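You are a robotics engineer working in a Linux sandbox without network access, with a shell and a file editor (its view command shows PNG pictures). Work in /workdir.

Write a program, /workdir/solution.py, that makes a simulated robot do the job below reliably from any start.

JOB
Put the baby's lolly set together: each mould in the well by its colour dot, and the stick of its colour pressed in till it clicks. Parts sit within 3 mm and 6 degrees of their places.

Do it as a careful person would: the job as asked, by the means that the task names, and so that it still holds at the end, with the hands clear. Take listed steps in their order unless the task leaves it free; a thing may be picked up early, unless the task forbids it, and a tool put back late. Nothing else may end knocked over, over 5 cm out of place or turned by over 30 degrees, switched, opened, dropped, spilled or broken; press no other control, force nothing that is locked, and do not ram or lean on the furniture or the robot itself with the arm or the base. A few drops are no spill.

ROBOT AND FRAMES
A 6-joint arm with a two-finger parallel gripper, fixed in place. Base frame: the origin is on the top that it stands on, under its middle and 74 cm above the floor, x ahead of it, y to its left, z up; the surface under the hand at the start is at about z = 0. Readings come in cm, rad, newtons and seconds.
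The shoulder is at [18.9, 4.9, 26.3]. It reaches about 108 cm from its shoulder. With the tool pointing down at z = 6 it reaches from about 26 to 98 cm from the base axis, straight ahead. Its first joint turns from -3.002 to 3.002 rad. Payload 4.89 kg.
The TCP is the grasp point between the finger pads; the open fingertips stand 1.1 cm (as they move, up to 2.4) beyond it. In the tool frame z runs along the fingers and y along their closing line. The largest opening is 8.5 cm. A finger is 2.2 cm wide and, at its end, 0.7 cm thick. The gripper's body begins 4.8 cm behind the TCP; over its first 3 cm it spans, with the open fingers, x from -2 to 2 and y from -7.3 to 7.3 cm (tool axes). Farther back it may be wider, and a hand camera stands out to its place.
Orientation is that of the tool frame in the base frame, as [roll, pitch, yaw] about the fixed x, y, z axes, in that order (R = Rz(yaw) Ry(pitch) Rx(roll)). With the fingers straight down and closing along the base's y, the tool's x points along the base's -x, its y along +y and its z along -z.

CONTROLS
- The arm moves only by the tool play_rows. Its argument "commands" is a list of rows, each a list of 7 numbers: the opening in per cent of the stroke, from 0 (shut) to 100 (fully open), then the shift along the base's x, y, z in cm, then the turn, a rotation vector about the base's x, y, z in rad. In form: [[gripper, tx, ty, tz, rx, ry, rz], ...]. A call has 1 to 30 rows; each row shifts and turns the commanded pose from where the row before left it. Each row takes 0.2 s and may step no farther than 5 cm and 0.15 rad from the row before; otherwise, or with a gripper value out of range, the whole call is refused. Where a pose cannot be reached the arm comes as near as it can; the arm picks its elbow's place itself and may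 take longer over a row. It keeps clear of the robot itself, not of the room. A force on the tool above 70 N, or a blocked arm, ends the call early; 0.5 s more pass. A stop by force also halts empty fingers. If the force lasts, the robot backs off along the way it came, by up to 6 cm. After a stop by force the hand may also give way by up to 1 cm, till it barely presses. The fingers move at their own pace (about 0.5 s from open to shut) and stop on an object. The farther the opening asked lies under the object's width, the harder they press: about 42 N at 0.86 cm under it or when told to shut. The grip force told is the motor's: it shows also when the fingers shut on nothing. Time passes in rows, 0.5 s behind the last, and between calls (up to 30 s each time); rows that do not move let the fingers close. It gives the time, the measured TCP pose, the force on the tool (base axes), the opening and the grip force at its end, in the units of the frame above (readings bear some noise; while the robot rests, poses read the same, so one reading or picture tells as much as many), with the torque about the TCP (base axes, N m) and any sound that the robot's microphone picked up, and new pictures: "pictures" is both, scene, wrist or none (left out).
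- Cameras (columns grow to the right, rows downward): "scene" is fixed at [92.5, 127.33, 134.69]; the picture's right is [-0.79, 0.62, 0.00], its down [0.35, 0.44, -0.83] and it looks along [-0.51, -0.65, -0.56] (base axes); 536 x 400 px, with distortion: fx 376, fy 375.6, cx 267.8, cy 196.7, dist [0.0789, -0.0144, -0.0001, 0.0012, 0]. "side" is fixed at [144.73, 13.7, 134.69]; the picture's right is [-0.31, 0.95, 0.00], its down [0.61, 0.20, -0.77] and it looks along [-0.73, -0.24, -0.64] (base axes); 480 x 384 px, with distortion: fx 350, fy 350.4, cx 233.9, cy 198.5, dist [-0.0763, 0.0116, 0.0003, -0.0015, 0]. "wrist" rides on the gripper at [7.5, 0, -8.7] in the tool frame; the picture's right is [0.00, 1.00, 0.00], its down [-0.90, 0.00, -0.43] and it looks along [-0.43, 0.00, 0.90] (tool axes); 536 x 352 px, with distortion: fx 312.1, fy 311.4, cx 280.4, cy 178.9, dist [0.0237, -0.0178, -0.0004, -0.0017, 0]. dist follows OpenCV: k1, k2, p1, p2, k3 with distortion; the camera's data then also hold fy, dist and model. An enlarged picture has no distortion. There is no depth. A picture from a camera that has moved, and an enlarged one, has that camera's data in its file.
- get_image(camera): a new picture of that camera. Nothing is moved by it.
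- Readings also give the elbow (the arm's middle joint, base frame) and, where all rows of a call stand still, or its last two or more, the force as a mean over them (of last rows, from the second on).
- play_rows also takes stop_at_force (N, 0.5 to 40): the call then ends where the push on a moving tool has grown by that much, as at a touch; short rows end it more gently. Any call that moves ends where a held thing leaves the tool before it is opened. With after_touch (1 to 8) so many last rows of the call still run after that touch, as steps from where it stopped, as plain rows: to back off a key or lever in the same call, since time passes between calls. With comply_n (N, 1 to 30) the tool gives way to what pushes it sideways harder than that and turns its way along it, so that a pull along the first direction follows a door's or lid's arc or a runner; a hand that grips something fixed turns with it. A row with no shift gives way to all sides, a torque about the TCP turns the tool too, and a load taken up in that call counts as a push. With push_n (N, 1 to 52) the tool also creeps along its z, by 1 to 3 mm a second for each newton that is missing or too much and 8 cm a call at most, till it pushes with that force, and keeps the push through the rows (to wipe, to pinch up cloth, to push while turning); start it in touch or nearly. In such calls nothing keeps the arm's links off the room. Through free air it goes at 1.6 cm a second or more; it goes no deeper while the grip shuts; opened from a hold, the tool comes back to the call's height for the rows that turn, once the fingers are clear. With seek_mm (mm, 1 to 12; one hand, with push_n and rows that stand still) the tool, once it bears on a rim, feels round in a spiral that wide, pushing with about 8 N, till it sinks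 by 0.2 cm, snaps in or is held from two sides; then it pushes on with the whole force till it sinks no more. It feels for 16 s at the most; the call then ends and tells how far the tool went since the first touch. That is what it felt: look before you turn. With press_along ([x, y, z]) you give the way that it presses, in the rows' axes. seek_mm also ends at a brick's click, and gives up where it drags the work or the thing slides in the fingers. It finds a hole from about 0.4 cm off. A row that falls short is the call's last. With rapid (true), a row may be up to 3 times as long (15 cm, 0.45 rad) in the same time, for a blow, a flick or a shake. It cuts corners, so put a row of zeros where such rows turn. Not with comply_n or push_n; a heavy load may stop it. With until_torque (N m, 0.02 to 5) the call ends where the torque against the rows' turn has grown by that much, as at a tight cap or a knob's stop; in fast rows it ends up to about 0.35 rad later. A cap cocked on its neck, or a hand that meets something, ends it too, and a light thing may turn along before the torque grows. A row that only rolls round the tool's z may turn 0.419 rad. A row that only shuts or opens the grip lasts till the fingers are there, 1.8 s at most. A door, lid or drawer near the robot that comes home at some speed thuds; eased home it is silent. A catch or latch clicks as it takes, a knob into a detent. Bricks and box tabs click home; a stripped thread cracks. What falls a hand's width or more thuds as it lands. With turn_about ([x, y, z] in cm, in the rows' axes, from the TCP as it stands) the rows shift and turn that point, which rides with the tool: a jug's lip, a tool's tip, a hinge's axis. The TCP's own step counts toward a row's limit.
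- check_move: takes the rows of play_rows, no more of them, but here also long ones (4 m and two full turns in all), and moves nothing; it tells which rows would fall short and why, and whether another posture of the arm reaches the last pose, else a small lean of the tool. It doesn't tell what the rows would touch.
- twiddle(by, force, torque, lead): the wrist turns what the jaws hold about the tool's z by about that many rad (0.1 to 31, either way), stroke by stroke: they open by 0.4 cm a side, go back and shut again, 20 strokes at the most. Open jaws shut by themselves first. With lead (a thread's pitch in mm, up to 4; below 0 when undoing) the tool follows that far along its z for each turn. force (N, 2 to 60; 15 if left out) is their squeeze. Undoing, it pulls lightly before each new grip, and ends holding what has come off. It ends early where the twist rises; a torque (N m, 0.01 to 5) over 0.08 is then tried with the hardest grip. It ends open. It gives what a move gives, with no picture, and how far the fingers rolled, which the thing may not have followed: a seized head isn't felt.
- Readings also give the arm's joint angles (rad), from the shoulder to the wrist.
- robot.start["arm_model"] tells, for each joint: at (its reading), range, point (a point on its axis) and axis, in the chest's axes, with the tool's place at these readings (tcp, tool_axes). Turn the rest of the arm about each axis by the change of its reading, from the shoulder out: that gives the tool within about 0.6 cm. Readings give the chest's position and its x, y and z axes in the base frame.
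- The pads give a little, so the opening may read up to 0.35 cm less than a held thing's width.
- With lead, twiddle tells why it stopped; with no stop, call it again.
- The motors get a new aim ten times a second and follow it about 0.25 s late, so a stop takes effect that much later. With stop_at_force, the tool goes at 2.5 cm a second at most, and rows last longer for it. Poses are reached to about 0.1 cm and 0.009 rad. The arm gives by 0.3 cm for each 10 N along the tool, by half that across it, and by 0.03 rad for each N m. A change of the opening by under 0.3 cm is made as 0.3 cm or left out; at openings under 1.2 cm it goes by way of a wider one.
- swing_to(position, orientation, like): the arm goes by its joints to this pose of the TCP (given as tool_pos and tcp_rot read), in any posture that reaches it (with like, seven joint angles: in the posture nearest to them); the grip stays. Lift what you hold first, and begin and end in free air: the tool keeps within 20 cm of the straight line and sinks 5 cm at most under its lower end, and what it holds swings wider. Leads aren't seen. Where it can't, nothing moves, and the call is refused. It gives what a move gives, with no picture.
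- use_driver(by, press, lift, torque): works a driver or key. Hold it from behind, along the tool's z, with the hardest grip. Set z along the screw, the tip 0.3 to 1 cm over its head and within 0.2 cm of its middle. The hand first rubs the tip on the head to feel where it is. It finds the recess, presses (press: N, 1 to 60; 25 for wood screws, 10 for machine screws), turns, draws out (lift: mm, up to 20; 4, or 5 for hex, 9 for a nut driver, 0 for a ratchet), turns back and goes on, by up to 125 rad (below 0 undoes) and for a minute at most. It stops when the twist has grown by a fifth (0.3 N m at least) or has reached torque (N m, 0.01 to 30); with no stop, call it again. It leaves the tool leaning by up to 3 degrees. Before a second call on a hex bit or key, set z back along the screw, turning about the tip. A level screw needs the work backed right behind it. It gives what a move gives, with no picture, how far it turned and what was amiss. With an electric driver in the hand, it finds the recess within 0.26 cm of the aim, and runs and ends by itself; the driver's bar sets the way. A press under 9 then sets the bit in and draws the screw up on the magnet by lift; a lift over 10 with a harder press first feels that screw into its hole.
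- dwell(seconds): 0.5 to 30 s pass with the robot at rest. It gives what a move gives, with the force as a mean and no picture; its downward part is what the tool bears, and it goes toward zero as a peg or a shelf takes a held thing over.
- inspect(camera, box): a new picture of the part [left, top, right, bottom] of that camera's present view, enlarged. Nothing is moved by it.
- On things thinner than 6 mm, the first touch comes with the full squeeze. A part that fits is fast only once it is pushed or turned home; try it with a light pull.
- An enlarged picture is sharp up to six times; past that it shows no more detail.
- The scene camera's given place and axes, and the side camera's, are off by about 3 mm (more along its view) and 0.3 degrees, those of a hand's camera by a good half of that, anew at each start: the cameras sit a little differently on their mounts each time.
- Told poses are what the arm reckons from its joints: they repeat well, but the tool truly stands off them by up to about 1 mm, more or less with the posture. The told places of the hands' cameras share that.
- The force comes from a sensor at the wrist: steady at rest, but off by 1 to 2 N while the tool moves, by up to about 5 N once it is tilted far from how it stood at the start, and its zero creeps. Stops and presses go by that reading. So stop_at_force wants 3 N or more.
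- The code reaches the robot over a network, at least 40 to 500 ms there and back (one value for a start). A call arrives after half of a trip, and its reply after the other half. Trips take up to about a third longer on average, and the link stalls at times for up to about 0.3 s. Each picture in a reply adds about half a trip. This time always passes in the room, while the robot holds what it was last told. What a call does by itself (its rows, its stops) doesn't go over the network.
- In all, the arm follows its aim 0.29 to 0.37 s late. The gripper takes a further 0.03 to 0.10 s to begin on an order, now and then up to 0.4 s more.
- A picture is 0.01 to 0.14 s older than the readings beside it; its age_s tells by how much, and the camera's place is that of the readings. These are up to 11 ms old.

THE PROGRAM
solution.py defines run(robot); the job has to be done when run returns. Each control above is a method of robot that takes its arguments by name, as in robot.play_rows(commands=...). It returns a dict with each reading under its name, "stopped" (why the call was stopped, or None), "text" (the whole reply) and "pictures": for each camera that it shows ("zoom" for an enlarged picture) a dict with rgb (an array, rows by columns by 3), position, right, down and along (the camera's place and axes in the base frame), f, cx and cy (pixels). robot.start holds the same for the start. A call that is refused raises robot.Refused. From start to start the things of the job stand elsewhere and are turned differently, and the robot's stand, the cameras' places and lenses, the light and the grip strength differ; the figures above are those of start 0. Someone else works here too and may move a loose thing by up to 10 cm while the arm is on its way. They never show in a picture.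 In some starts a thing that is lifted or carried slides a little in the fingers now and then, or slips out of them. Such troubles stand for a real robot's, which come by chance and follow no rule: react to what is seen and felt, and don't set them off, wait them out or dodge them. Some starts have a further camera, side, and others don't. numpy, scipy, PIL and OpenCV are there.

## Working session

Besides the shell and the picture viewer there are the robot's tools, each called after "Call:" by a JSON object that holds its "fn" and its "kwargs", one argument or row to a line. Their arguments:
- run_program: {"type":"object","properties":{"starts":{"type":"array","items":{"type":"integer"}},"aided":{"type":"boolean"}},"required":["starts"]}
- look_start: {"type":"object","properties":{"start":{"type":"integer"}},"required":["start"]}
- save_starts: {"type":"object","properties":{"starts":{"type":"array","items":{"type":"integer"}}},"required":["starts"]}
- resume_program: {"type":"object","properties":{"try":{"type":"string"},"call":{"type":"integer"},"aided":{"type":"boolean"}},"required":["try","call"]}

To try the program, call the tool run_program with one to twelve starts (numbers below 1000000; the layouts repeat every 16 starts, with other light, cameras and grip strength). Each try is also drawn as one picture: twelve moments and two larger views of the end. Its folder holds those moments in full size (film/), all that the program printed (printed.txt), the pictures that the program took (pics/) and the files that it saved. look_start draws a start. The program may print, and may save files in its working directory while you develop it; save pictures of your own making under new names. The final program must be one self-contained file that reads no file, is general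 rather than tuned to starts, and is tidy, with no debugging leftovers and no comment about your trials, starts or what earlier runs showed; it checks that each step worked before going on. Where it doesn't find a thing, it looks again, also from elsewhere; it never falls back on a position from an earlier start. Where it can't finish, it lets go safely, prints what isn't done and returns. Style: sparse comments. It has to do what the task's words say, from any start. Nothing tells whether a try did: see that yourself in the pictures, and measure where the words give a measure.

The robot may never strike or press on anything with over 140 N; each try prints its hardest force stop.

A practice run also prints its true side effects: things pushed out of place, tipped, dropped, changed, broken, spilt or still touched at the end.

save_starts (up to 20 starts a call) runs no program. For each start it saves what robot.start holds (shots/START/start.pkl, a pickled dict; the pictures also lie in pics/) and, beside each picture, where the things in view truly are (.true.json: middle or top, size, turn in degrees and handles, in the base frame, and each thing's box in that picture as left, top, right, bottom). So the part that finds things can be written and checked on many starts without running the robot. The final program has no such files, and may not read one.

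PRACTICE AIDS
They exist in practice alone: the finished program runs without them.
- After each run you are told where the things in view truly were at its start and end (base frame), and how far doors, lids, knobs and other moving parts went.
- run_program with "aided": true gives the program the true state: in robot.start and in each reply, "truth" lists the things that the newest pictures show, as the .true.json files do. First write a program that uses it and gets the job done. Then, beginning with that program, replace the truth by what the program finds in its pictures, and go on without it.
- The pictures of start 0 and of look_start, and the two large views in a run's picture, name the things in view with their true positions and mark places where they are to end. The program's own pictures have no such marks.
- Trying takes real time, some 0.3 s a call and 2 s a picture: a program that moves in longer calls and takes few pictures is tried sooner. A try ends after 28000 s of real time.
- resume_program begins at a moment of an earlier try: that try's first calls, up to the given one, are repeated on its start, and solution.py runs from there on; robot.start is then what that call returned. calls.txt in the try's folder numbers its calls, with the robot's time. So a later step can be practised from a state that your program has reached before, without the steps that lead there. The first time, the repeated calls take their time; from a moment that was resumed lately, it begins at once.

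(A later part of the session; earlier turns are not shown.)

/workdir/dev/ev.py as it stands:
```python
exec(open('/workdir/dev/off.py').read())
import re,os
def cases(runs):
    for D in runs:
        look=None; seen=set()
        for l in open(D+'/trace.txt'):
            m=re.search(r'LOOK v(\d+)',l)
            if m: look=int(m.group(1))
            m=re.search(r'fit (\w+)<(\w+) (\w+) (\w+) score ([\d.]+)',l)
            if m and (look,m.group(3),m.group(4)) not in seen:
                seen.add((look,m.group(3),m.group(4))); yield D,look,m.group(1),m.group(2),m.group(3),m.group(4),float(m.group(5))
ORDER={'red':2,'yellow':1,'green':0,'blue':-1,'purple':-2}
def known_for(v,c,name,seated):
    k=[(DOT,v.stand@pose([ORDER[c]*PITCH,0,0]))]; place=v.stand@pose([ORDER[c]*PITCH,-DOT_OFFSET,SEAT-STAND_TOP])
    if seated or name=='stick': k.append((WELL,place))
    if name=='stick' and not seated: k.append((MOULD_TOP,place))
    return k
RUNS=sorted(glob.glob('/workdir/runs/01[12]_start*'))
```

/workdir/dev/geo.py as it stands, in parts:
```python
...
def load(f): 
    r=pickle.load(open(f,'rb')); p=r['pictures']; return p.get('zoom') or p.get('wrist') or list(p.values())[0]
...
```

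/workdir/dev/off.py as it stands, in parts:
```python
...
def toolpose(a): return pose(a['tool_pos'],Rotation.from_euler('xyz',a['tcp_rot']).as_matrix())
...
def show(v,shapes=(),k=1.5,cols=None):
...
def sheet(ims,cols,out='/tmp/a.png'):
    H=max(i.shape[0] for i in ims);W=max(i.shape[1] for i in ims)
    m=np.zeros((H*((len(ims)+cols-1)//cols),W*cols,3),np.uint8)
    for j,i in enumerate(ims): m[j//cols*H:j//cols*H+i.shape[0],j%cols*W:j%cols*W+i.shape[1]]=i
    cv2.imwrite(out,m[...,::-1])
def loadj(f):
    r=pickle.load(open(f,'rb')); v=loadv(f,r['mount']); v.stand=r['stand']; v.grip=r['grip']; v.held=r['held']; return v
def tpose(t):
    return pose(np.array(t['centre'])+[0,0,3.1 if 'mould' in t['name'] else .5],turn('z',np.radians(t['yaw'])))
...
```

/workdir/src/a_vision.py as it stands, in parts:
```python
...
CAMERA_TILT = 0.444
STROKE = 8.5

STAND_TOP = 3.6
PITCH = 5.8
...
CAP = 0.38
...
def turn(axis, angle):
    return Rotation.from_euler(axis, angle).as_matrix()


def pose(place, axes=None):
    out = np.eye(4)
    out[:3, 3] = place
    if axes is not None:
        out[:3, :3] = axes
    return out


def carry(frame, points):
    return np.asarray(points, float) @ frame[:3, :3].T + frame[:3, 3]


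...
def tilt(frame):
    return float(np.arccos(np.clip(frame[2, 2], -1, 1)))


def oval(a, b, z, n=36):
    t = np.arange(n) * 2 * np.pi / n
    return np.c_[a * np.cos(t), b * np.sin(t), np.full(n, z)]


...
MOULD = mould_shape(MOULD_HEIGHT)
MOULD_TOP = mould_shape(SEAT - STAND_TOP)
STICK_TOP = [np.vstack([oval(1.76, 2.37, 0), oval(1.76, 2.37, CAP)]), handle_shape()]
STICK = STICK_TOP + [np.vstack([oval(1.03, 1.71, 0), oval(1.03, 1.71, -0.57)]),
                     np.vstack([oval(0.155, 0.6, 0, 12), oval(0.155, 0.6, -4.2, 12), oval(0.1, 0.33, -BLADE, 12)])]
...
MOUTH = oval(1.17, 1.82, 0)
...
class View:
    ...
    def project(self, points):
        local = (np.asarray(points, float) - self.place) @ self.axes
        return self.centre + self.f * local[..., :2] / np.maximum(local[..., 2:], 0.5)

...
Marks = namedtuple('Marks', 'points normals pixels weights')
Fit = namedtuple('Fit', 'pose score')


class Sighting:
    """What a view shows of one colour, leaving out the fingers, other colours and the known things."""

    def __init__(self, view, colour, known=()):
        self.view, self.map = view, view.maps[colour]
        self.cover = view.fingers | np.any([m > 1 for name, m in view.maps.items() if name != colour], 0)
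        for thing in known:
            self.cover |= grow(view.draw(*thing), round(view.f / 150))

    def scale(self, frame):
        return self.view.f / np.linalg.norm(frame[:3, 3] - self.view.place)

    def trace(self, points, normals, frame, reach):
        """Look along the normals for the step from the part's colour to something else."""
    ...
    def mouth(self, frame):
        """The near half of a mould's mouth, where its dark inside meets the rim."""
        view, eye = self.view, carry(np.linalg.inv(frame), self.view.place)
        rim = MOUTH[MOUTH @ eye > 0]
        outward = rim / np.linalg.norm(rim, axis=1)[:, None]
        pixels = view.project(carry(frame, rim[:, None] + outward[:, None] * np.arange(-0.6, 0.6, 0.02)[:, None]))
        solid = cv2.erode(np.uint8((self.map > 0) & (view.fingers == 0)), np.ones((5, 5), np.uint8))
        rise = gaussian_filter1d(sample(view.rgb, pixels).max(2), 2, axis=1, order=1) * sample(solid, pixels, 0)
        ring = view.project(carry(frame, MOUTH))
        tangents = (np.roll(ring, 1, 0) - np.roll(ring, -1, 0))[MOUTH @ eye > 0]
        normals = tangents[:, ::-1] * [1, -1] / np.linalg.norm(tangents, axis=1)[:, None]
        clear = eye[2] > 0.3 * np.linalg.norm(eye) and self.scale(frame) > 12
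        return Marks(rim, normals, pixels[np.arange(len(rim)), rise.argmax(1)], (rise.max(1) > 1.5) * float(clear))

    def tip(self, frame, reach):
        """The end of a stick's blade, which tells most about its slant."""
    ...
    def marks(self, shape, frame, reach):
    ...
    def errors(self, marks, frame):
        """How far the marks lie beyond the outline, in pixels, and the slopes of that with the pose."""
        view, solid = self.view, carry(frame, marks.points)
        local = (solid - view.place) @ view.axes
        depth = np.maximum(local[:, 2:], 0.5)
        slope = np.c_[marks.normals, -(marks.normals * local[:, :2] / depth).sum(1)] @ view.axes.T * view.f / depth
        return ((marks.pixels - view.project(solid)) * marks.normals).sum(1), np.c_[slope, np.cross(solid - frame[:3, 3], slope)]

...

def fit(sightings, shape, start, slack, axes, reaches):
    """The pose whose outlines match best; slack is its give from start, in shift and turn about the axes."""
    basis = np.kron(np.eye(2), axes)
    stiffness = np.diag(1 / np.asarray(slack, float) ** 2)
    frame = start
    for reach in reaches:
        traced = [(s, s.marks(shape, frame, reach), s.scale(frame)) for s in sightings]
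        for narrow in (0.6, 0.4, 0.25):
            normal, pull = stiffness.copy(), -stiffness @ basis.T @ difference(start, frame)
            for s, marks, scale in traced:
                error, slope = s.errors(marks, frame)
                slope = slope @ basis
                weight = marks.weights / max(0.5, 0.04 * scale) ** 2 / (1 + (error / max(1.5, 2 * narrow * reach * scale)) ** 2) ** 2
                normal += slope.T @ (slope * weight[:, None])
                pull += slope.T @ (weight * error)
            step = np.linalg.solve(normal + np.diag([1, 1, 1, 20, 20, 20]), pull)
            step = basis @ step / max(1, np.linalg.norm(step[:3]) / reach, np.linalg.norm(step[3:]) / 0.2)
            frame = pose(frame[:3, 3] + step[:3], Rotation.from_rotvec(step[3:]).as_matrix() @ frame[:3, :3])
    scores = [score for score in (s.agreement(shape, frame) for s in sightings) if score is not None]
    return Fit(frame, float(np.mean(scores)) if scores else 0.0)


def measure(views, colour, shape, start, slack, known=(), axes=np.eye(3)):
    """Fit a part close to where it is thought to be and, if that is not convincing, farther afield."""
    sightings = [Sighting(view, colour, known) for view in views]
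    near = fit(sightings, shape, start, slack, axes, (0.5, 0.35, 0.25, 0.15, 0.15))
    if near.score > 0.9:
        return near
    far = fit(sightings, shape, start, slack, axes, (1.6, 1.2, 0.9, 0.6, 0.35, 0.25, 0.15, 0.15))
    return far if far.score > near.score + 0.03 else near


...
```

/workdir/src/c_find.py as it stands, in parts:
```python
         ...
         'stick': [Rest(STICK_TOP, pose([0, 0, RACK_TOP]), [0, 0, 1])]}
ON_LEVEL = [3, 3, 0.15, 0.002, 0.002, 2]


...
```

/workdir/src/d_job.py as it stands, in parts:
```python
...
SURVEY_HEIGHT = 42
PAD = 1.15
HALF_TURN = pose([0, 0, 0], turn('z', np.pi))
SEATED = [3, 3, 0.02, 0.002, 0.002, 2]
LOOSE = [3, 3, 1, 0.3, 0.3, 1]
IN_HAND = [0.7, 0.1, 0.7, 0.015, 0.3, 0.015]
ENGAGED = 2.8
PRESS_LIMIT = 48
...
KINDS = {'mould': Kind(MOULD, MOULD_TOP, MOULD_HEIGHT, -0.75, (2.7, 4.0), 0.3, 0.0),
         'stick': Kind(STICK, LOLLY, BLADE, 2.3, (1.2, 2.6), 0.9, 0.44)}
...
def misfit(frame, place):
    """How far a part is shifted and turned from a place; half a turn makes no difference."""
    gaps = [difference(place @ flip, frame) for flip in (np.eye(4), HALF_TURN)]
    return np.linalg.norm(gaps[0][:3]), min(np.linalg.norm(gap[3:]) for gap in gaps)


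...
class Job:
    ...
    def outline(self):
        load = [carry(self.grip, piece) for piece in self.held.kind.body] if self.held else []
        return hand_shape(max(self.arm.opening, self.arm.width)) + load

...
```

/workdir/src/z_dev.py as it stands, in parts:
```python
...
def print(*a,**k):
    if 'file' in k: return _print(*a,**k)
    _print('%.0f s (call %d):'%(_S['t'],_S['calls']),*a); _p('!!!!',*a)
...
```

View /tmp/a.png

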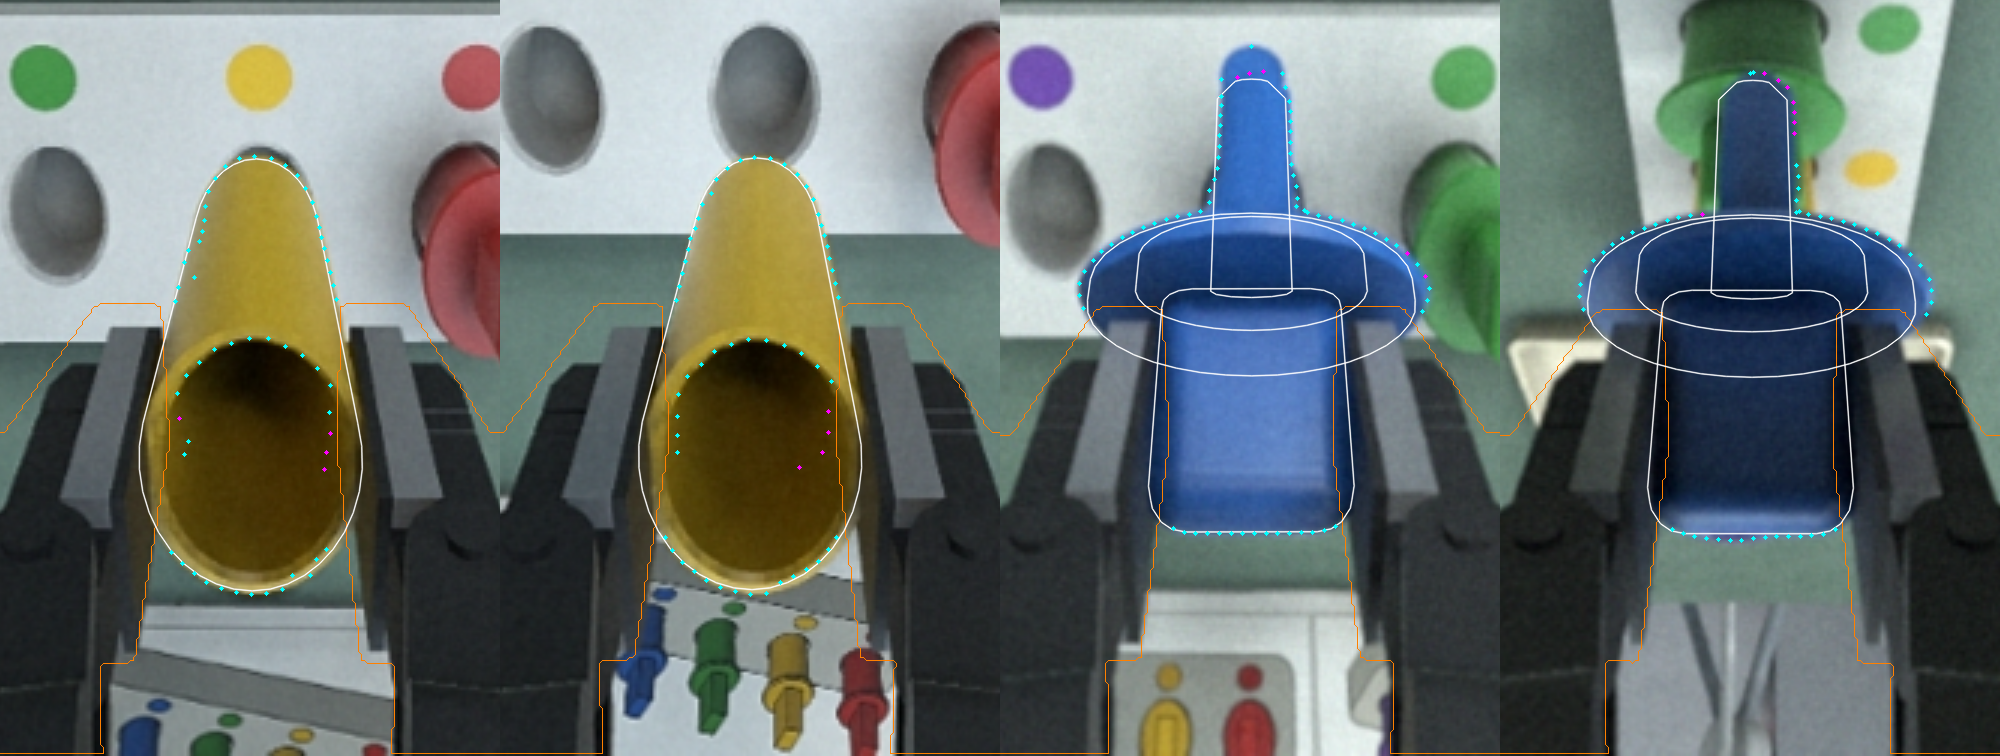

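```bash
cd /workdir; cat > dev/e8.py <<'E'
exec(open('/workdir/dev/ev.py').read())
for D in sorted(glob.glob('/workdir/runs/01[1234]_start*')):
    out=[]; last=None
    for f in sorted(glob.glob(D+'/v*.pkl')):
        r=pickle.load(open(f,'rb'))
        if r['grip'] is None: last=None; continue
        c,k=r['held'].split(); t=next((t for t in r.get('truth') or [] if t['name']==f'{c} lolly {k}'),None)
        if last is None or last[0]!=r['held']: last=[r['held'],r['grip'],0]
        last[2]+=1
        if not t or last[2]!=2: continue
        tool=toolpose(r['arm']); q=carry(np.linalg.inv(tool),t['centre'])-carry(last[1],[0,0,-3.1 if k=='mould' else -.5])
        th=np.degrees(tilt(tool@last[1]))
        if np.abs(q).max()>.22 or abs(t['tilt']-th)>1.6: out.append('%s%s v%s %s tilt %d/%.0f F%.0f'%(c[0],k[0],f[-7:-4],q,t['tilt'],th,r['arm']['grasp_force']))
    print(D[14:],'; '.join(out))
E
python3 dev/e8.py
```

```text
011_start0 gs v049 [-0.07 -0.03  0.23] tilt 2/0 F32
012_start1 
012_start2 ys v036 [-0.03 -0.   -0.31] tilt 0/0 F20
012_start3 ys v036 [ 0.23 -0.01 -0.19] tilt 0/0 F31
012_start4 gm v043 [-0.24 -0.04  0.15] tilt 0/0 F19; bm v056 [-0.24  0.03  0.02] tilt 1/0 F17
012_start5 
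012_start9 
013_start1 
014_start10 rs v023 [ 0.06 -0.03  0.43] tilt 3/0 F22; ys v036 [ 0.07 -0.02  0.34] tilt 2/0 F23; bs v062 [-0.14  0.01  0.33] tilt 3/0 F23
014_start11 
014_start12 
014_start13 rm v016 [-0.12  0.02 -0.26] tilt 0/0 F16; ys v036 [-0.02  0.02  0.28] tilt 1/0 F20; ps v075 [-0.04  0.01  0.37] tilt 2/0 F20
014_start14 
014_start15 ym v029 [-0.23  0.    0.42] tilt 0/0 F16
014_start17 bs v064 [0.06 0.02 0.47] tilt 0/0 F34
014_start25 pm v072 [-0.03  0.    0.35] tilt 2/0 F18
014_start5 rs v023 [0.07 0.01 0.33] tilt 3/0 F19
014_start6 rs v023 [0.07 0.   0.39] tilt 3/0 F19; gs v049 [ 0.04 -0.03  0.45] tilt 3/0 F20; bm v055 [ 0.05 -0.08 -0.31] tilt 0/0 F16
014_start7 
014_start8 rm v016 [-0.26  0.04 -0.24] tilt 2/0 F4; bm v057 [-0.13  0.06 -0.36] tilt 0/0 F4
```

```bash
cd /workdir; for a in 6:v023 6:v049 10:v023 17:v064 15:v029; do s=${a%:*}; v=${a#*:}; echo "== $a"; grep -B11 -A4 "LOOK $v" runs/014_start$s/trace.txt | grep "remeasure\|check_grip\|prior\|SLID\|pick<fit_in [13] \|deliver<fit_in [89] " | cut -c8-200; done
```

```text
== 6:v023
     fit remeasure<pick red stick score 1.00 [17.87 -38.07 5.17] yaw 90.1 tilt 0.1 | err [0.07 -0.17 0.07] yaw 0.1 true tilt 0 moved [0.059 0.001]
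#74 pick<fit_in 1 [18.37 -38.14 8.97] F [-1.0 1.0 1.8] M [-0.12 -0.23 0.06] w 2.81 0.0 j7 1.824 
#75 pick<fit_in 3 [18.34 -38.04 8.97] F [-0.9 0.4 1.5] M [-0.04 -0.18 0.03] w 1.21 19.9 j7 1.824 
#76 deliver<fit_in 8 [18.38 -38.04 20.39] F [-0.5 1.0 0.7] M [-0.13 -0.11 0.05] w 1.21 19.7 j7 1.824 
   SLID red stick [1.18 0.00 3.69] -> [1.19 -0.04 4.03] true tilt 28 thought 31
     fit check_grip<deliver red stick score 0.98 [58.48 -24.64 16.45] yaw 180.0 tilt 3.5 | err [0.08 -0.14 0.15] yaw -0.0 true tilt 3 moved [0.323 0.063]
         prior [58.40 -24.40 16.69] yaw 179.8 tilt 0.1 | err [-0.00 0.10 0.39] yaw -0.2 true tilt 3 slide [-0.084 0.079 0.302 -0.004 -0.062 -0.001]
#84 deliver<fit_in 9 [58.31 -24.01 16.19] F [0.4 -1.2 0.8] M [0.23 0.07 -0.03] w 1.21 19.6 j7 1.014 
== 6:v049
     fit remeasure<pick green stick score 1.00 [17.86 -32.66 5.14] yaw -89.8 tilt 0.1 | err [0.06 -0.06 0.04] yaw 0.2 true tilt 0 moved [0.054 0.002]
#192 pick<fit_in 1 [18.35 -32.65 8.95] F [-0.8 0.7 0.9] M [-0.09 -0.16 0.06] w 2.75 0.0 j7 1.857 
#193 pick<fit_in 3 [18.36 -32.65 8.95] F [-1.0 0.1 1.2] M [-0.01 -0.18 0.02] w 1.21 20.1 j7 1.848 
#194 deliver<fit_in 8 [18.34 -32.63 20.45] F [-1.2 0.6 0.1] M [-0.07 -0.16 0.03] w 1.21 19.6 j7 1.859 
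   SLID green stick [1.18 0.00 3.69] -> [1.26 0.01 4.13] true tilt 28 thought 31
     fit check_grip<deliver green stick score 0.98 [46.92 -24.59 16.28] yaw 0.3 tilt 3.8 | err [0.12 -0.09 0.08] yaw 0.3 true tilt 3 moved [0.410 0.062]
         prior [46.83 -24.34 16.62] yaw 0.1 tilt 0.3 | err [0.03 0.16 0.42] yaw 0.1 true tilt 3 slide [-0.049 0.082 0.399 -0.003 -0.062 -0.002]
#202 deliver<fit_in 9 [46.74 -23.99 16.28] F [0.6 -1.1 1.2] M [0.23 0.09 -0.03] w 1.21 20.4 j7 0.871 
== 10:v023
     fit remeasure<pick red stick score 1.00 [21.85 -42.31 5.11] yaw 84.6 tilt 0.0 | err [-0.05 0.09 0.01] yaw 0.6 true tilt 0 moved [0.105 0.003]
#70 pick<fit_in 1 [21.38 -42.25 8.91] F [0.1 0.8 0.4] M [-0.12 0.05 -0.04] w 2.76 0.0 j7 -1.691 
#71 pick<fit_in 3 [21.37 -42.26 8.93] F [0.6 0.6 0.4] M [-0.11 0.10 -0.02] w 1.2 22.6 j7 -1.689 
#72 deliver<fit_in 8 [21.37 -42.22 20.44] F [0.2 0.2 -0.3] M [-0.06 0.02 -0.04] w 1.2 22.8 j7 -1.691 
   SLID red stick [1.18 0.00 3.69] -> [1.21 -0.06 4.14] true tilt 28 thought 31
     fit check_grip<deliver red stick score 1.00 [61.33 -23.83 16.22] yaw 10.8 tilt 3.2 | err [0.03 0.07 0.02] yaw -0.2 true tilt 3 moved [0.398 0.060]
         prior [61.31 -23.77 16.62] yaw 10.8 tilt 0.2 | err [0.01 0.13 0.42] yaw -0.2 true tilt 3 slide [0.128 0.005 0.377 -0.003 -0.059 0.000]
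#80 deliver<fit_in 9 [61.26 -23.50 16.34] F [0.2 -0.2 1.2] M [0.10 0.07 0.01] w 1.2 22.8 j7 0.834 
== 17:v064
     fit remeasure<pick blue stick score 0.95 [17.85 -10.95 5.07] yaw -42.5 tilt 0.1 | err [-0.15 0.05 -0.03] yaw -0.5 true tilt 0 moved [0.059 0.004]
#261 pick<fit_in 1 [18.43 -11.40 9.36] F [-1.2 -0.8 0.7] M [0.03 -0.18 -0.08] w 4.16 0.1 j7 2.672 
#262 pick<fit_in 3 [18.42 -11.40 9.37] F [-1.7 -0.1 1.0] M [-0.03 -0.26 -0.08] w 2.59 33.8 j7 2.663 
#263 deliver<fit_in 8 [18.42 -11.36 20.90] F [-2.0 -0.5 -0.1] M [0.06 -0.27 -0.11] w 2.59 33.4 j7 2.663 
   SLID blue stick [1.18 -0.00 3.69] -> [1.23 0.03 4.06] true tilt 31 thought 31
     fit check_grip<deliver blue stick score 0.93 [38.97 4.06 16.49] yaw 50.7 tilt 0.3 | err [-0.03 -0.04 -0.01] yaw -0.3 true tilt 0 moved [0.498 0.009]
         prior [39.07 4.22 16.95] yaw 50.6 tilt 0.3 | err [0.07 0.12 0.45] yaw -0.4 true tilt 0 slide [0.024 0.025 0.496 -0.002 0.009 0.000]
#272 deliver<fit_in 9 [39.44 4.76 16.61] F [-0.3 0.8 0.4] M [-0.08 -0.07 0.06] w 2.59 33.9 j7 2.297 
== 15:v029
     fit remeasure<pick yellow mould score 1.00 [70.14 -20.81 3.54] yaw -0.5 tilt 0.0 | err [-0.06 0.19 0.04] yaw -0.5 true tilt 0 moved [0.058 0.003]
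#107 pick<fit_in 1 [70.09 -20.84 7.11] F [0.0 0.2 0.0] M [-0.02 0.05 0.01] w 4.32 0.0 j7 1.07 
#108 pick<fit_in 3 [70.13 -20.81 7.13] F [-0.3 0.4 2.7] M [-0.05 0.07 -0.03] w 2.69 18.4 j7 1.066 
#109 deliver<fit_in 9 [70.12 -20.81 19.08] F [0.0 0.1 -0.7] M [0.02 0.01 -0.01] w 2.65 15.6 j7 1.07 
   SLID yellow mould [0.00 0.00 3.50] -> [-0.20 0.06 3.91] true tilt 5 thought 6
     fit check_grip<deliver yellow mould score 0.89 [52.40 -23.67 15.36] yaw 3.0 tilt 0.7 | err [0.00 0.13 0.06] yaw -0.0 true tilt 0 moved [0.370 0.016]
         prior [52.39 -23.57 15.72] yaw 3.2 tilt 0.2 | err [-0.01 0.23 0.42] yaw 0.2 true tilt 0 slide [-0.057 -0.015 0.365 -0.009 -0.013 0.004]
     fit check_grip<deliver yellow mould score 0.94 [52.47 -24.31 14.64] yaw 3.1 tilt 9.3 | err [0.07 -0.51 -0.66] yaw 0.1 true tilt 0 moved [1.489 0.141]
```

```bash
cd /workdir; cat > dev/held.py <<'E'
exec(open('/workdir/dev/ev.py').read())
def held_cases(pattern='01[1234]'):
    for D in sorted(glob.glob(f'/workdir/runs/{pattern}_start*')):
        first=None; looks={n for _,n,what,*_ in cases([D]) if what=='check_grip'}
        for f in sorted(glob.glob(D+'/v*.pkl')):
            r=pickle.load(open(f,'rb'))
            if r['grip'] is None: first=None; continue
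            if first is None or first[0]!=r['held']: first=(r['held'],r['grip'])
            if int(f[-7:-4]) not in looks: continue
            c,k=r['held'].split(); t=next((t for t in r.get('truth') or [] if t['name']==f'{c} lolly {k}'),None)
            yield f,c,k,first[1],t
E
cat > dev/e9.py <<'E'
exec(open('/workdir/dev/held.py').read())
R={}
for f,c,k,grip,t in held_cases('01[14]'):
    if not t or t['tilt']>0: continue
    v=loadj(f); T=tpose(t); s=Sighting(v,c,known_for(v,c,k,False)); shape=KINDS[k].body
    edge=abs(grip[1,1])>.7
    q=fit([s],shape,T,[.05,.05,.05,.005,.005,.015],v.tool[:3,:3],(.35,.25,.15,.15))
    groups=[('o',s.trace(*v.outline(shape,q.pose),q.pose,6))]+([('tip',s.tip(q.pose,10))] if k=='stick' else [('mouth',s.mouth(q.pose))])
    for g,m in groups:
        e=s.errors(m,q.pose)[0]*np.linalg.norm(carry(q.pose,m.points)-v.place,axis=1)/v.f
        for p,n,w,x in zip(m.points,m.normals,m.weights,e):
            if w<=0: continue
            d='up' if n[1]<-.8 else 'down' if n[1]>.8 else 'side' if abs(n[1])<.4 else None
            z=p[2]; reg=g if g!='o' else (('blade' if z<-.6 else 'plug' if z<-.01 else 'cap' if z<.39 else 'handle') if k=='stick' else ('rim' if z>-.3 else 'bottom' if z<-5.9 else 'wall'))
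            if d: R.setdefault((k,'edge' if edge else 'face',reg,d),[]).append(x)
for k,x in sorted(R.items()): print(k,len(x),np.percentile(x,[10,50,90]).round(3).tolist())
E
python3 dev/e9.py
```

```text
('mould', 'face', 'bottom', 'side') 222 [-0.096, -0.007, 0.017]
('mould', 'face', 'bottom', 'up') 355 [-0.009, 0.013, 0.034]
('mould', 'face', 'mouth', 'side') 261 [-0.314, -0.177, -0.075]
('mould', 'face', 'mouth', 'up') 379 [0.0, 0.017, 0.034]
('mould', 'face', 'rim', 'down') 576 [-0.033, 0.02, 0.04]
('mould', 'face', 'wall', 'side') 1041 [-0.094, -0.005, 0.02]
('stick', 'edge', 'blade', 'side') 67 [-0.017, -0.005, 0.008]
('stick', 'edge', 'blade', 'up') 13 [-0.005, 0.003, 0.012]
('stick', 'edge', 'cap', 'side') 39 [0.049, 0.106, 0.129]
('stick', 'edge', 'cap', 'up') 64 [-0.029, -0.014, 0.003]
('stick', 'edge', 'handle', 'down') 75 [-0.02, -0.004, 0.009]
('stick', 'edge', 'tip', 'up') 5 [-0.003, 0.003, 0.009]
('stick', 'face', 'blade', 'side') 1083 [-0.017, 0.004, 0.026]
('stick', 'face', 'blade', 'up') 28 [-0.008, 0.007, 0.021]
('stick', 'face', 'cap', 'side') 733 [-0.021, 0.025, 0.055]
('stick', 'face', 'cap', 'up') 690 [-0.007, 0.006, 0.023]
('stick', 'face', 'handle', 'down') 312 [-0.032, -0.01, 0.011]
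('stick', 'face', 'plug', 'up') 6 [-0.001, 0.008, 0.036]
('stick', 'face', 'tip', 'up') 49 [-0.031, -0.022, -0.01]
```

```bash
cd /workdir; python3 - <<'E'
def sub(f,a,b):
    s=open(f).read(); assert s.count(a)==1,(f,a,s.count(a)); open(f,'w').write(s.replace(a,b))
A='src/a_vision.py'
sub(A,'''        """The near half of a mould's mouth, where its dark inside meets the rim."""
        view, eye = self.view, carry(np.linalg.inv(frame), self.view.place)
        rim = MOUTH[MOUTH @ eye > 0]
''','''        """The near side of a mould's mouth, where its dark inside meets the rim."""
        view, eye = self.view, carry(np.linalg.inv(frame), self.view.place)
        facing = MOUTH / (MOUTH.max(0) ** 2 + 1e-9)
        near = facing @ eye > 0.5 * np.linalg.norm(facing, axis=1) * np.linalg.norm(eye[:2])
        rim = MOUTH[near]
''')
sub(A,"np.roll(ring, -1, 0))[MOUTH @ eye > 0]","np.roll(ring, -1, 0))[near]")
E
cat > dev/e10.py <<'E'
exec(open('/workdir/dev/held.py').read())
C=[]
for f,c,k,grip,t in held_cases('01[14]'):
    if t and k=='stick':
        v=loadj(f); C.append((v,Sighting(v,c,known_for(v,c,k,False)),grip,t))
for a,b in ((1.76,2.37),(1.78,2.42),(1.8,2.45),(1.8,2.5),(1.82,2.47)):
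    STICK[0]=STICK_TOP[0]=np.vstack([oval(a,b,0),oval(a,b,CAP)]); R={True:[],False:[]}
    for v,s,grip,t in C:
        q=fit([s],STICK,v.tool@grip,IN_HAND,v.tool[:3,:3],(0.5, 0.35, 0.25, 0.15, 0.15))
        m=s.marks(STICK,q.pose,.15); e=s.errors(m,q.pose)[0][m.weights>0]
        R[abs(grip[1,1])>.7].append([*((carry(q.pose,[0,0,-.5])-t['centre'])@v.tool[:3,:3]),np.degrees(tilt(q.pose))-t['tilt'],np.mean(np.minimum(abs(e),1.5)),q.score])
    for k,x in R.items(): print(a,b,'edge' if k else 'face',len(x),np.mean(x,0).round(3).tolist(),np.std(x,0)[:4].round(3).tolist())
E
python3 dev/e10.py
```

```text
1.76 2.37 edge 5 [0.007, 0.024, -0.008, 1.286, 0.392, 0.913] [0.026, 0.014, 0.052, 1.825]
1.76 2.37 face 60 [-0.027, 0.022, 0.006, 0.703, 0.356, 0.992] [0.077, 0.045, 0.042, 0.232]
1.78 2.42 edge 5 [-0.03, 0.017, 0.041, 1.329, 0.326, 0.981] [0.024, 0.015, 0.049, 1.675]
1.78 2.42 face 60 [-0.07, 0.022, 0.059, 0.295, 0.342, 0.993] [0.077, 0.045, 0.041, 0.243]
1.8 2.45 edge 5 [-0.079, 0.014, 0.085, 0.939, 0.27, 1.0] [0.033, 0.014, 0.051, 0.351]
1.8 2.45 face 60 [-0.102, 0.021, 0.105, 0.248, 0.341, 0.993] [0.076, 0.045, 0.039, 0.333]
1.8 2.5 edge 5 [-0.108, 0.011, 0.122, 0.978, 0.252, 0.992] [0.045, 0.015, 0.047, 0.205]
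1.8 2.5 face 60 [-0.132, 0.021, 0.138, 0.416, 0.339, 0.994] [0.076, 0.045, 0.039, 0.574]
1.82 2.47 edge 5 [-0.104, 0.013, 0.121, 1.201, 0.258, 1.0] [0.034, 0.013, 0.049, 0.346]
1.82 2.47 face 60 [-0.129, 0.021, 0.144, 0.351, 0.364, 0.991] [0.077, 0.045, 0.04, 0.493]
```

```bash
cd /workdir; sed -i 's/oval(1.76, 2.37, 0), oval(1.76, 2.37, CAP)/oval(1.78, 2.43, 0), oval(1.78, 2.43, CAP)/' src/a_vision.py
cat > dev/e11.py <<'E'
exec(open('/workdir/dev/held.py').read())
C=[]
for f,c,k,grip,t in held_cases('01[1245]'):
    if k=='mould':
        v=loadj(f); v.rgb=v.rgb; C.append((f[14:],c,v,known_for(v,c,k,False),grip,t))
print(len(C))
class S2(Sighting):
    side=1
    def marks(s,shape,frame,reach):
        m=Sighting.marks(s,shape,frame,reach); return m._replace(weights=m.weights*(s.side+(1-s.side)*m.normals[:,1]**2)*(1 if s.side==1 else 1.5))
for side in (1,.2,.05):
    S2.side=side; R=[]; U=[]; bad=[]
    for f,c,v,kn,grip,t in C:
        s=S2(v,c,kn); q=fit([s],MOULD,v.tool@grip,IN_HAND,v.tool[:3,:3],(0.5, 0.35, 0.25, 0.15, 0.15))
        if t: e=[*((carry(q.pose,[0,0,-3.1])-t['centre'])@v.tool[:3,:3]),np.degrees(tilt(q.pose))-t['tilt'],q.score]; R.append(e)
        else: d=misfit(q.pose,v.tool@grip); e=[d[0],0,0,np.degrees(d[1]),q.score]; U.append(e)
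        if np.abs(e[:3]).max()>.3 or abs(e[3])>2.5 or e[4]<.75: bad.append(f"{f} {c} {np.round(e,2)}")
    print(side,np.mean(R,0),np.std(R,0),np.percentile(U,[50,95,100],0)[:,[0,3]].T.ravel(),len(bad)); print('\n'.join(bad[:14]))
E
python3 dev/e11.py
```

```text
321
1 [ 0.06  0.01 -0.06  0.12  0.96] [0.09 0.05 0.1  0.47 0.07] [0.11 0.42 1.17 0.69 1.41 2.78] 26
014_start11/v030.pkl yellow [-0.07 -0.09 -0.05  0.78  0.74]
014_start25/v029.pkl yellow [-0.07  0.13 -0.03  0.25  0.7 ]
014_start25/v030.pkl yellow [-0.06  0.05  0.08  0.55  0.74]
014_start25/v031.pkl yellow [ 0.01  0.11 -0.1   0.77  0.71]
014_start25/v033.pkl yellow [-0.01  0.12  0.03  0.15  0.72]
015_start100154/v029.pkl yellow [0.25 0.   0.   1.42 0.7 ]
015_start100154/v030.pkl yellow [0.23 0.   0.   1.03 0.61]
015_start100154/v043.pkl green [0.36 0.   0.   0.59 0.93]
015_start110171/v016.pkl red [0.42 0.   0.   0.66 1.  ]
015_start110171/v017.pkl red [0.46 0.   0.   0.69 1.  ]
015_start120188/v016.pkl red [0.42 0.   0.   0.65 1.  ]
015_start120188/v017.pkl red [0.41 0.   0.   0.55 1.  ]
015_start120188/v056.pkl blue [0.64 0.   0.   0.46 1.  ]
015_start120188/v068.pkl purple [0.33 0.   0.   0.42 0.97]
0.2 [ 0.07  0.01 -0.07  0.07  0.95] [0.09 0.05 0.09 0.44 0.08] [0.11 0.42 1.19 0.62 1.39 2.91] 31
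014_start11/v030.pkl yellow [-0.03 -0.1  -0.11  0.73  0.71]
014_start12/v030.pkl yellow [ 0.13 -0.09 -0.08 -0.4   0.71]
014_start25/v029.pkl yellow [ 0.04  0.1  -0.13 -0.22  0.67]
014_start25/v030.pkl yellow [-0.03  0.05  0.03  0.57  0.74]
014_start25/v031.pkl yellow [ 0.07  0.11 -0.17  0.65  0.67]
014_start25/v033.pkl yellow [ 0.03  0.11 -0.03  0.01  0.72]
014_start25/v034.pkl yellow [ 0.05  0.11 -0.1   0.23  0.64]
015_start100154/v030.pkl yellow [0.13 0.   0.   1.19 0.62]
015_start100154/v043.pkl green [0.32 0.   0.   0.73 0.93]
015_start110171/v016.pkl red [0.42 0.   0.   0.68 1.  ]
015_start110171/v017.pkl red [0.48 0.   0.   0.63 1.  ]
015_start120188/v016.pkl red [0.41 0.   0.   0.64 1.  ]
015_start120188/v017.pkl red [0.43 0.   0.   0.49 1.  ]
015_start120188/v056.pkl blue [0.65 0.   0.   0.37 1.  ]
0.05 [ 0.07  0.01 -0.08  0.06  0.94] [0.09 0.05 0.09 0.44 0.09] [0.11 0.43 1.19 0.58 1.23 2.91] 30
014_start12/v030.pkl yellow [ 0.14 -0.08 -0.09 -0.34  0.71]
014_start25/v029.pkl yellow [ 0.04  0.1  -0.13 -0.21  0.69]
014_start25/v030.pkl yellow [-0.03  0.04  0.04  0.5   0.72]
014_start25/v031.pkl yellow [ 0.08  0.11 -0.18  0.64  0.67]
014_start25/v033.pkl yellow [ 0.04  0.11 -0.04  0.06  0.64]
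014_start25/v034.pkl yellow [ 0.07  0.1  -0.12  0.21  0.62]
015_start100154/v030.pkl yellow [0.12 0.   0.   1.15 0.64]
015_start110171/v016.pkl red [0.42 0.   0.   0.66 1.  ]
015_start110171/v017.pkl red [0.48 0.   0.   0.62 1.  ]
015_start120188/v016.pkl red [0.41 0.   0.   0.64 1.  ]
015_start120188/v017.pkl red [0.43 0.   0.   0.48 1.  ]
015_start120188/v056.pkl blue [0.66 0.   0.   0.33 1.  ]
015_start120188/v068.pkl purple [0.33 0.   0.   0.34 0.97]
015_start120188/v069.pkl purple [0.38 0.   0.   0.35 1.  ]
```

```bash
cd /workdir; python3 - <<'E'
def sub(f,a,b):
    s=open(f).read(); assert s.count(a)==1,(f,a,s.count(a)); open(f,'w').write(s.replace(a,b))
A='src/a_vision.py'; D='src/d_job.py'
sub(A,'''def fit(sightings,''','''class HeldSighting(Sighting):
    def agreement(self, shape, frame):
        """Only the edges across the way that a held part can slide count; sheen often hides the others."""
        marks = self.marks(shape, frame, 0.3)
        if len(marks.points) < 10:
            return None
        near = np.abs(self.errors(marks, frame)[0]) < 0.1 * self.scale(frame)
        return float(np.average(near & (marks.weights > 0), weights=0.05 + marks.normals[:, 1] ** 2))


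def fit(sightings,''')
sub(A,'''    near = fit(sightings, shape, start, slack, axes, (0.5, 0.35, 0.25, 0.15, 0.15))
    if near.score > 0.9:
        return near
    far = fit(sightings, shape, start, slack, axes, (1.6, 1.2, 0.9, 0.6, 0.35, 0.25, 0.15, 0.15))
    return far if far.score > near.score + 0.03 else near
''','''    near = fit(sightings, shape, start, slack, NEAR)
    if near.score > 0.9:
        return near
    far = fit(sightings, shape, start, slack, FAR)
    return far if far.score > near.score + 0.03 else near


def measure_held(view, colour, shape, before, known):
    """Fit a part that may have slid or swung between the pads."""
    sightings, pivot = [HeldSighting(view, colour, known)], view.tool @ pose([0, 0, PAD])
    best = fit(sightings, shape, before, IN_HAND, NEAR, view.tool[:3, :3])
    for along, angle, reaches in itertools.product((0, 0.8), (0, 0.3, -0.3), (FAR, NEAR)):
        if best.score > 0.85:
            break
        start = pivot @ pose([0, 0, along], turn('y', angle)) @ np.linalg.inv(pivot) @ before
        result = fit(sightings, shape, start, IN_HAND, reaches, view.tool[:3, :3])
        best = result if result.score > best.score + 0.1 else best
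    return best
''')
sub(A,'def measure(views, colour, shape, start, slack, known=(), axes=np.eye(3)):','def measure(views, colour, shape, start, slack, known=()):')
sub(A,'def fit(sightings, shape, start, slack, axes, reaches):','def fit(sightings, shape, start, slack, reaches, axes=np.eye(3)):')
sub(A,'''Fit = namedtuple('Fit', 'pose score')
''','''Fit = namedtuple('Fit', 'pose score')

# How far edges are sought, round by round
NEAR = (0.5, 0.35, 0.25, 0.15, 0.15)
FAR = (1.6, 1.2, 0.9, 0.6, 0.35, 0.25, 0.15, 0.15)
# How freely a part shifts and turns in a fit
ON_LEVEL = [3, 3, 0.15, 0.002, 0.002, 2]
SEATED = [3, 3, 0.02, 0.002, 0.002, 2]
LOOSE = [3, 3, 1, 0.3, 0.3, 1]
IN_HAND = [0.7, 0.1, 0.7, 0.015, 0.3, 0.015]
''')
sub(A,'STROKE = 8.5\n','STROKE = 8.5\nPAD = 1.15\n')
sub('src/c_find.py','ON_LEVEL = [3, 3, 0.15, 0.002, 0.002, 2]\n','')
sub(D,'''PAD = 1.15
''','')
sub(D,'''SEATED = [3, 3, 0.02, 0.002, 0.002, 2]
LOOSE = [3, 3, 1, 0.3, 0.3, 1]
IN_HAND = [0.7, 0.1, 0.7, 0.015, 0.3, 0.015]
''','')
E
cat > dev/e12.py <<'E'
exec(open('/workdir/dev/held.py').read())
rng=np.random.default_rng(0); R={}; bad=[]
for f,c,k,grip,t in held_cases('01[45]'):
    v=loadj(f); kn=known_for(v,c,k,False); body=KINDS[k].body; P0=v.tool@grip; edge=abs(grip[1,1])>.7
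    q=measure_held(v,c,body,P0,kn); key=(k,'edge' if edge else 'face')
    if t:
        e=np.linalg.norm(carry(q.pose,[0,0,-3.1 if k=='mould' else -.5])-t['centre']),abs(np.degrees(tilt(q.pose))-t['tilt'])
        R.setdefault(key+('truth',),[]).append((q.score,*e))
        if e[0]>.35 or e[1]>2.5: bad.append(f'{f[14:]} {c} {k} truth {q.score:.2f} {np.round(e,2)}')
    if q.score<.85: bad.append(f'{f[14:]} {c} {k} low {q.score:.2f} {np.round(misfit(q.pose,P0),2)}')
    G=v.tool@pose([0,0,PAD])
    for P in (.5,1):
        S=G@pose(np.array([rng.uniform(-.5,.5),0,rng.uniform(-1,.3)])*P,turn('y',rng.uniform(-.3,.3)*P))@np.linalg.inv(G)@q.pose
        r=measure_held(v,c,body,S,kn); e=misfit(r.pose,q.pose); R.setdefault(key+(P,),[]).append((r.score,e[0],np.degrees(e[1])))
        if e[0]>.35 or e[1]>.06: bad.append(f'{f[14:]} {c} {k} P{P} {r.score:.2f} vs {q.score:.2f} {e[0]:.2f} {np.degrees(e[1]):.1f}')
for k,x in R.items():
    x=np.array(x); print(k,len(x),'score min/5/50',np.percentile(x[:,0],[0,5,50]),'err 50/95/max',np.percentile(x[:,1],[50,95,100]),'ang',np.percentile(x[:,2],[50,95,100]))
print(len(bad)); print('\n'.join(bad[:45]))
E
time python3 dev/e12.py
```

```text
('mould', 'face', 'truth') 130 score min/5/50 [0.83 0.9  1.  ] err 50/95/max [0.15 0.23 0.28] ang [0.43 0.8  1.06]
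('mould', 'face', 0.5) 261 score min/5/50 [0.77 0.91 1.  ] err 50/95/max [0.01 0.04 0.36] ang [0.16 0.95 2.89]
('mould', 'face', 1) 261 score min/5/50 [0.66 0.9  1.  ] err 50/95/max [0.01 0.05 0.28] ang [0.17 0.95 3.55]
('stick', 'face', 'truth') 54 score min/5/50 [0.92 0.96 1.  ] err 50/95/max [0.12 0.24 0.28] ang [0.28 0.67 0.8 ]
('stick', 'face', 0.5) 108 score min/5/50 [0.88 0.96 1.  ] err 50/95/max [0.   0.01 0.02] ang [0.09 0.25 0.37]
('stick', 'face', 1) 108 score min/5/50 [0.85 0.94 1.  ] err 50/95/max [0.   0.03 1.89] ang [0.09 0.36 2.16]
('stick', 'edge', 'truth') 5 score min/5/50 [0.99 0.99 1.  ] err 50/95/max [0.07 0.12 0.12] ang [0.73 4.04 4.86]
('stick', 'edge', 0.5) 14 score min/5/50 [0.96 0.97 1.  ] err 50/95/max [0.   0.01 0.01] ang [0.09 0.29 0.4 ]
('stick', 'edge', 1) 14 score min/5/50 [0.87 0.93 1.  ] err 50/95/max [0.   0.42 1.15] ang [0.08 1.   1.45]
10
014_start15/v023.pkl red stick P1 0.85 vs 1.00 1.55 1.7
014_start17/v064.pkl blue stick P1 0.87 vs 1.00 1.15 1.5
014_start25/v029.pkl yellow mould low 0.83 [0.11 0.02]
014_start25/v066.pkl blue stick truth 1.00 [0.07 4.86]
014_start8/v051.pkl green stick P1 0.89 vs 1.00 1.89 2.1
015_start1001/v036.pkl yellow stick P1 0.86 vs 0.96 1.25 2.2
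015_start100154/v030.pkl yellow mould low 0.82 [0.23 0.02]
015_start100154/v030.pkl yellow mould P1 0.82 vs 0.82 0.15 3.5
015_start80120/v030.pkl yellow mould low 0.84 [0.35 0.02]
015_start80120/v030.pkl yellow mould P0.5 0.77 vs 0.84 0.36 2.9
real	0m29.551s
user	0m27.949s
sys	0m1.913s
```

```bash
cd /workdir; cat > dev/t7.py <<'E'
exec(open('/workdir/dev/ev.py').read())
ims=[]
for a in sys.argv[1:]:
    r,n=a.split(':'); v=loadj(f'/workdir/runs/{r}/v{int(n):03d}.pkl'); c,k=v.held.split(); v.known=known_for(v,c,k,False)
    q=measure_held(v,c,KINDS[k].body,v.tool@v.grip,v.known); T=q.pose; print(a,q.score,np.degrees(tilt(T)),misfit(T,v.tool@v.grip))
    im=show(v,[(KINDS[k].body,T)],4,[c]); u=int(v.project(carry(T,[0,0,-1]))[0]*4)
    ims.append(im[400:1200,u-250:u+250])
sheet(ims,min(len(ims),4))
E
python3 dev/t7.py 014_start25:66 015_start900137:63 015_start900137:64 015_start900137:66
```

```text
014_start25:66 1.0 4.857019450752289 (np.float64(0.09113442096582204), np.float64(0.08123724437400617))
015_start900137:63 1.0 1.0218600985924078 (np.float64(0.3116628798745757), np.float64(0.015867013567284278))
015_start900137:64 0.998455090548696 2.92098003136135 (np.float64(0.19359979159257884), np.float64(0.04951871346108429))
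015_start900137:66 0.9827168063100726 4.064679843289053 (np.float64(0.24077986500587467), np.float64(0.06528132592568195))
```

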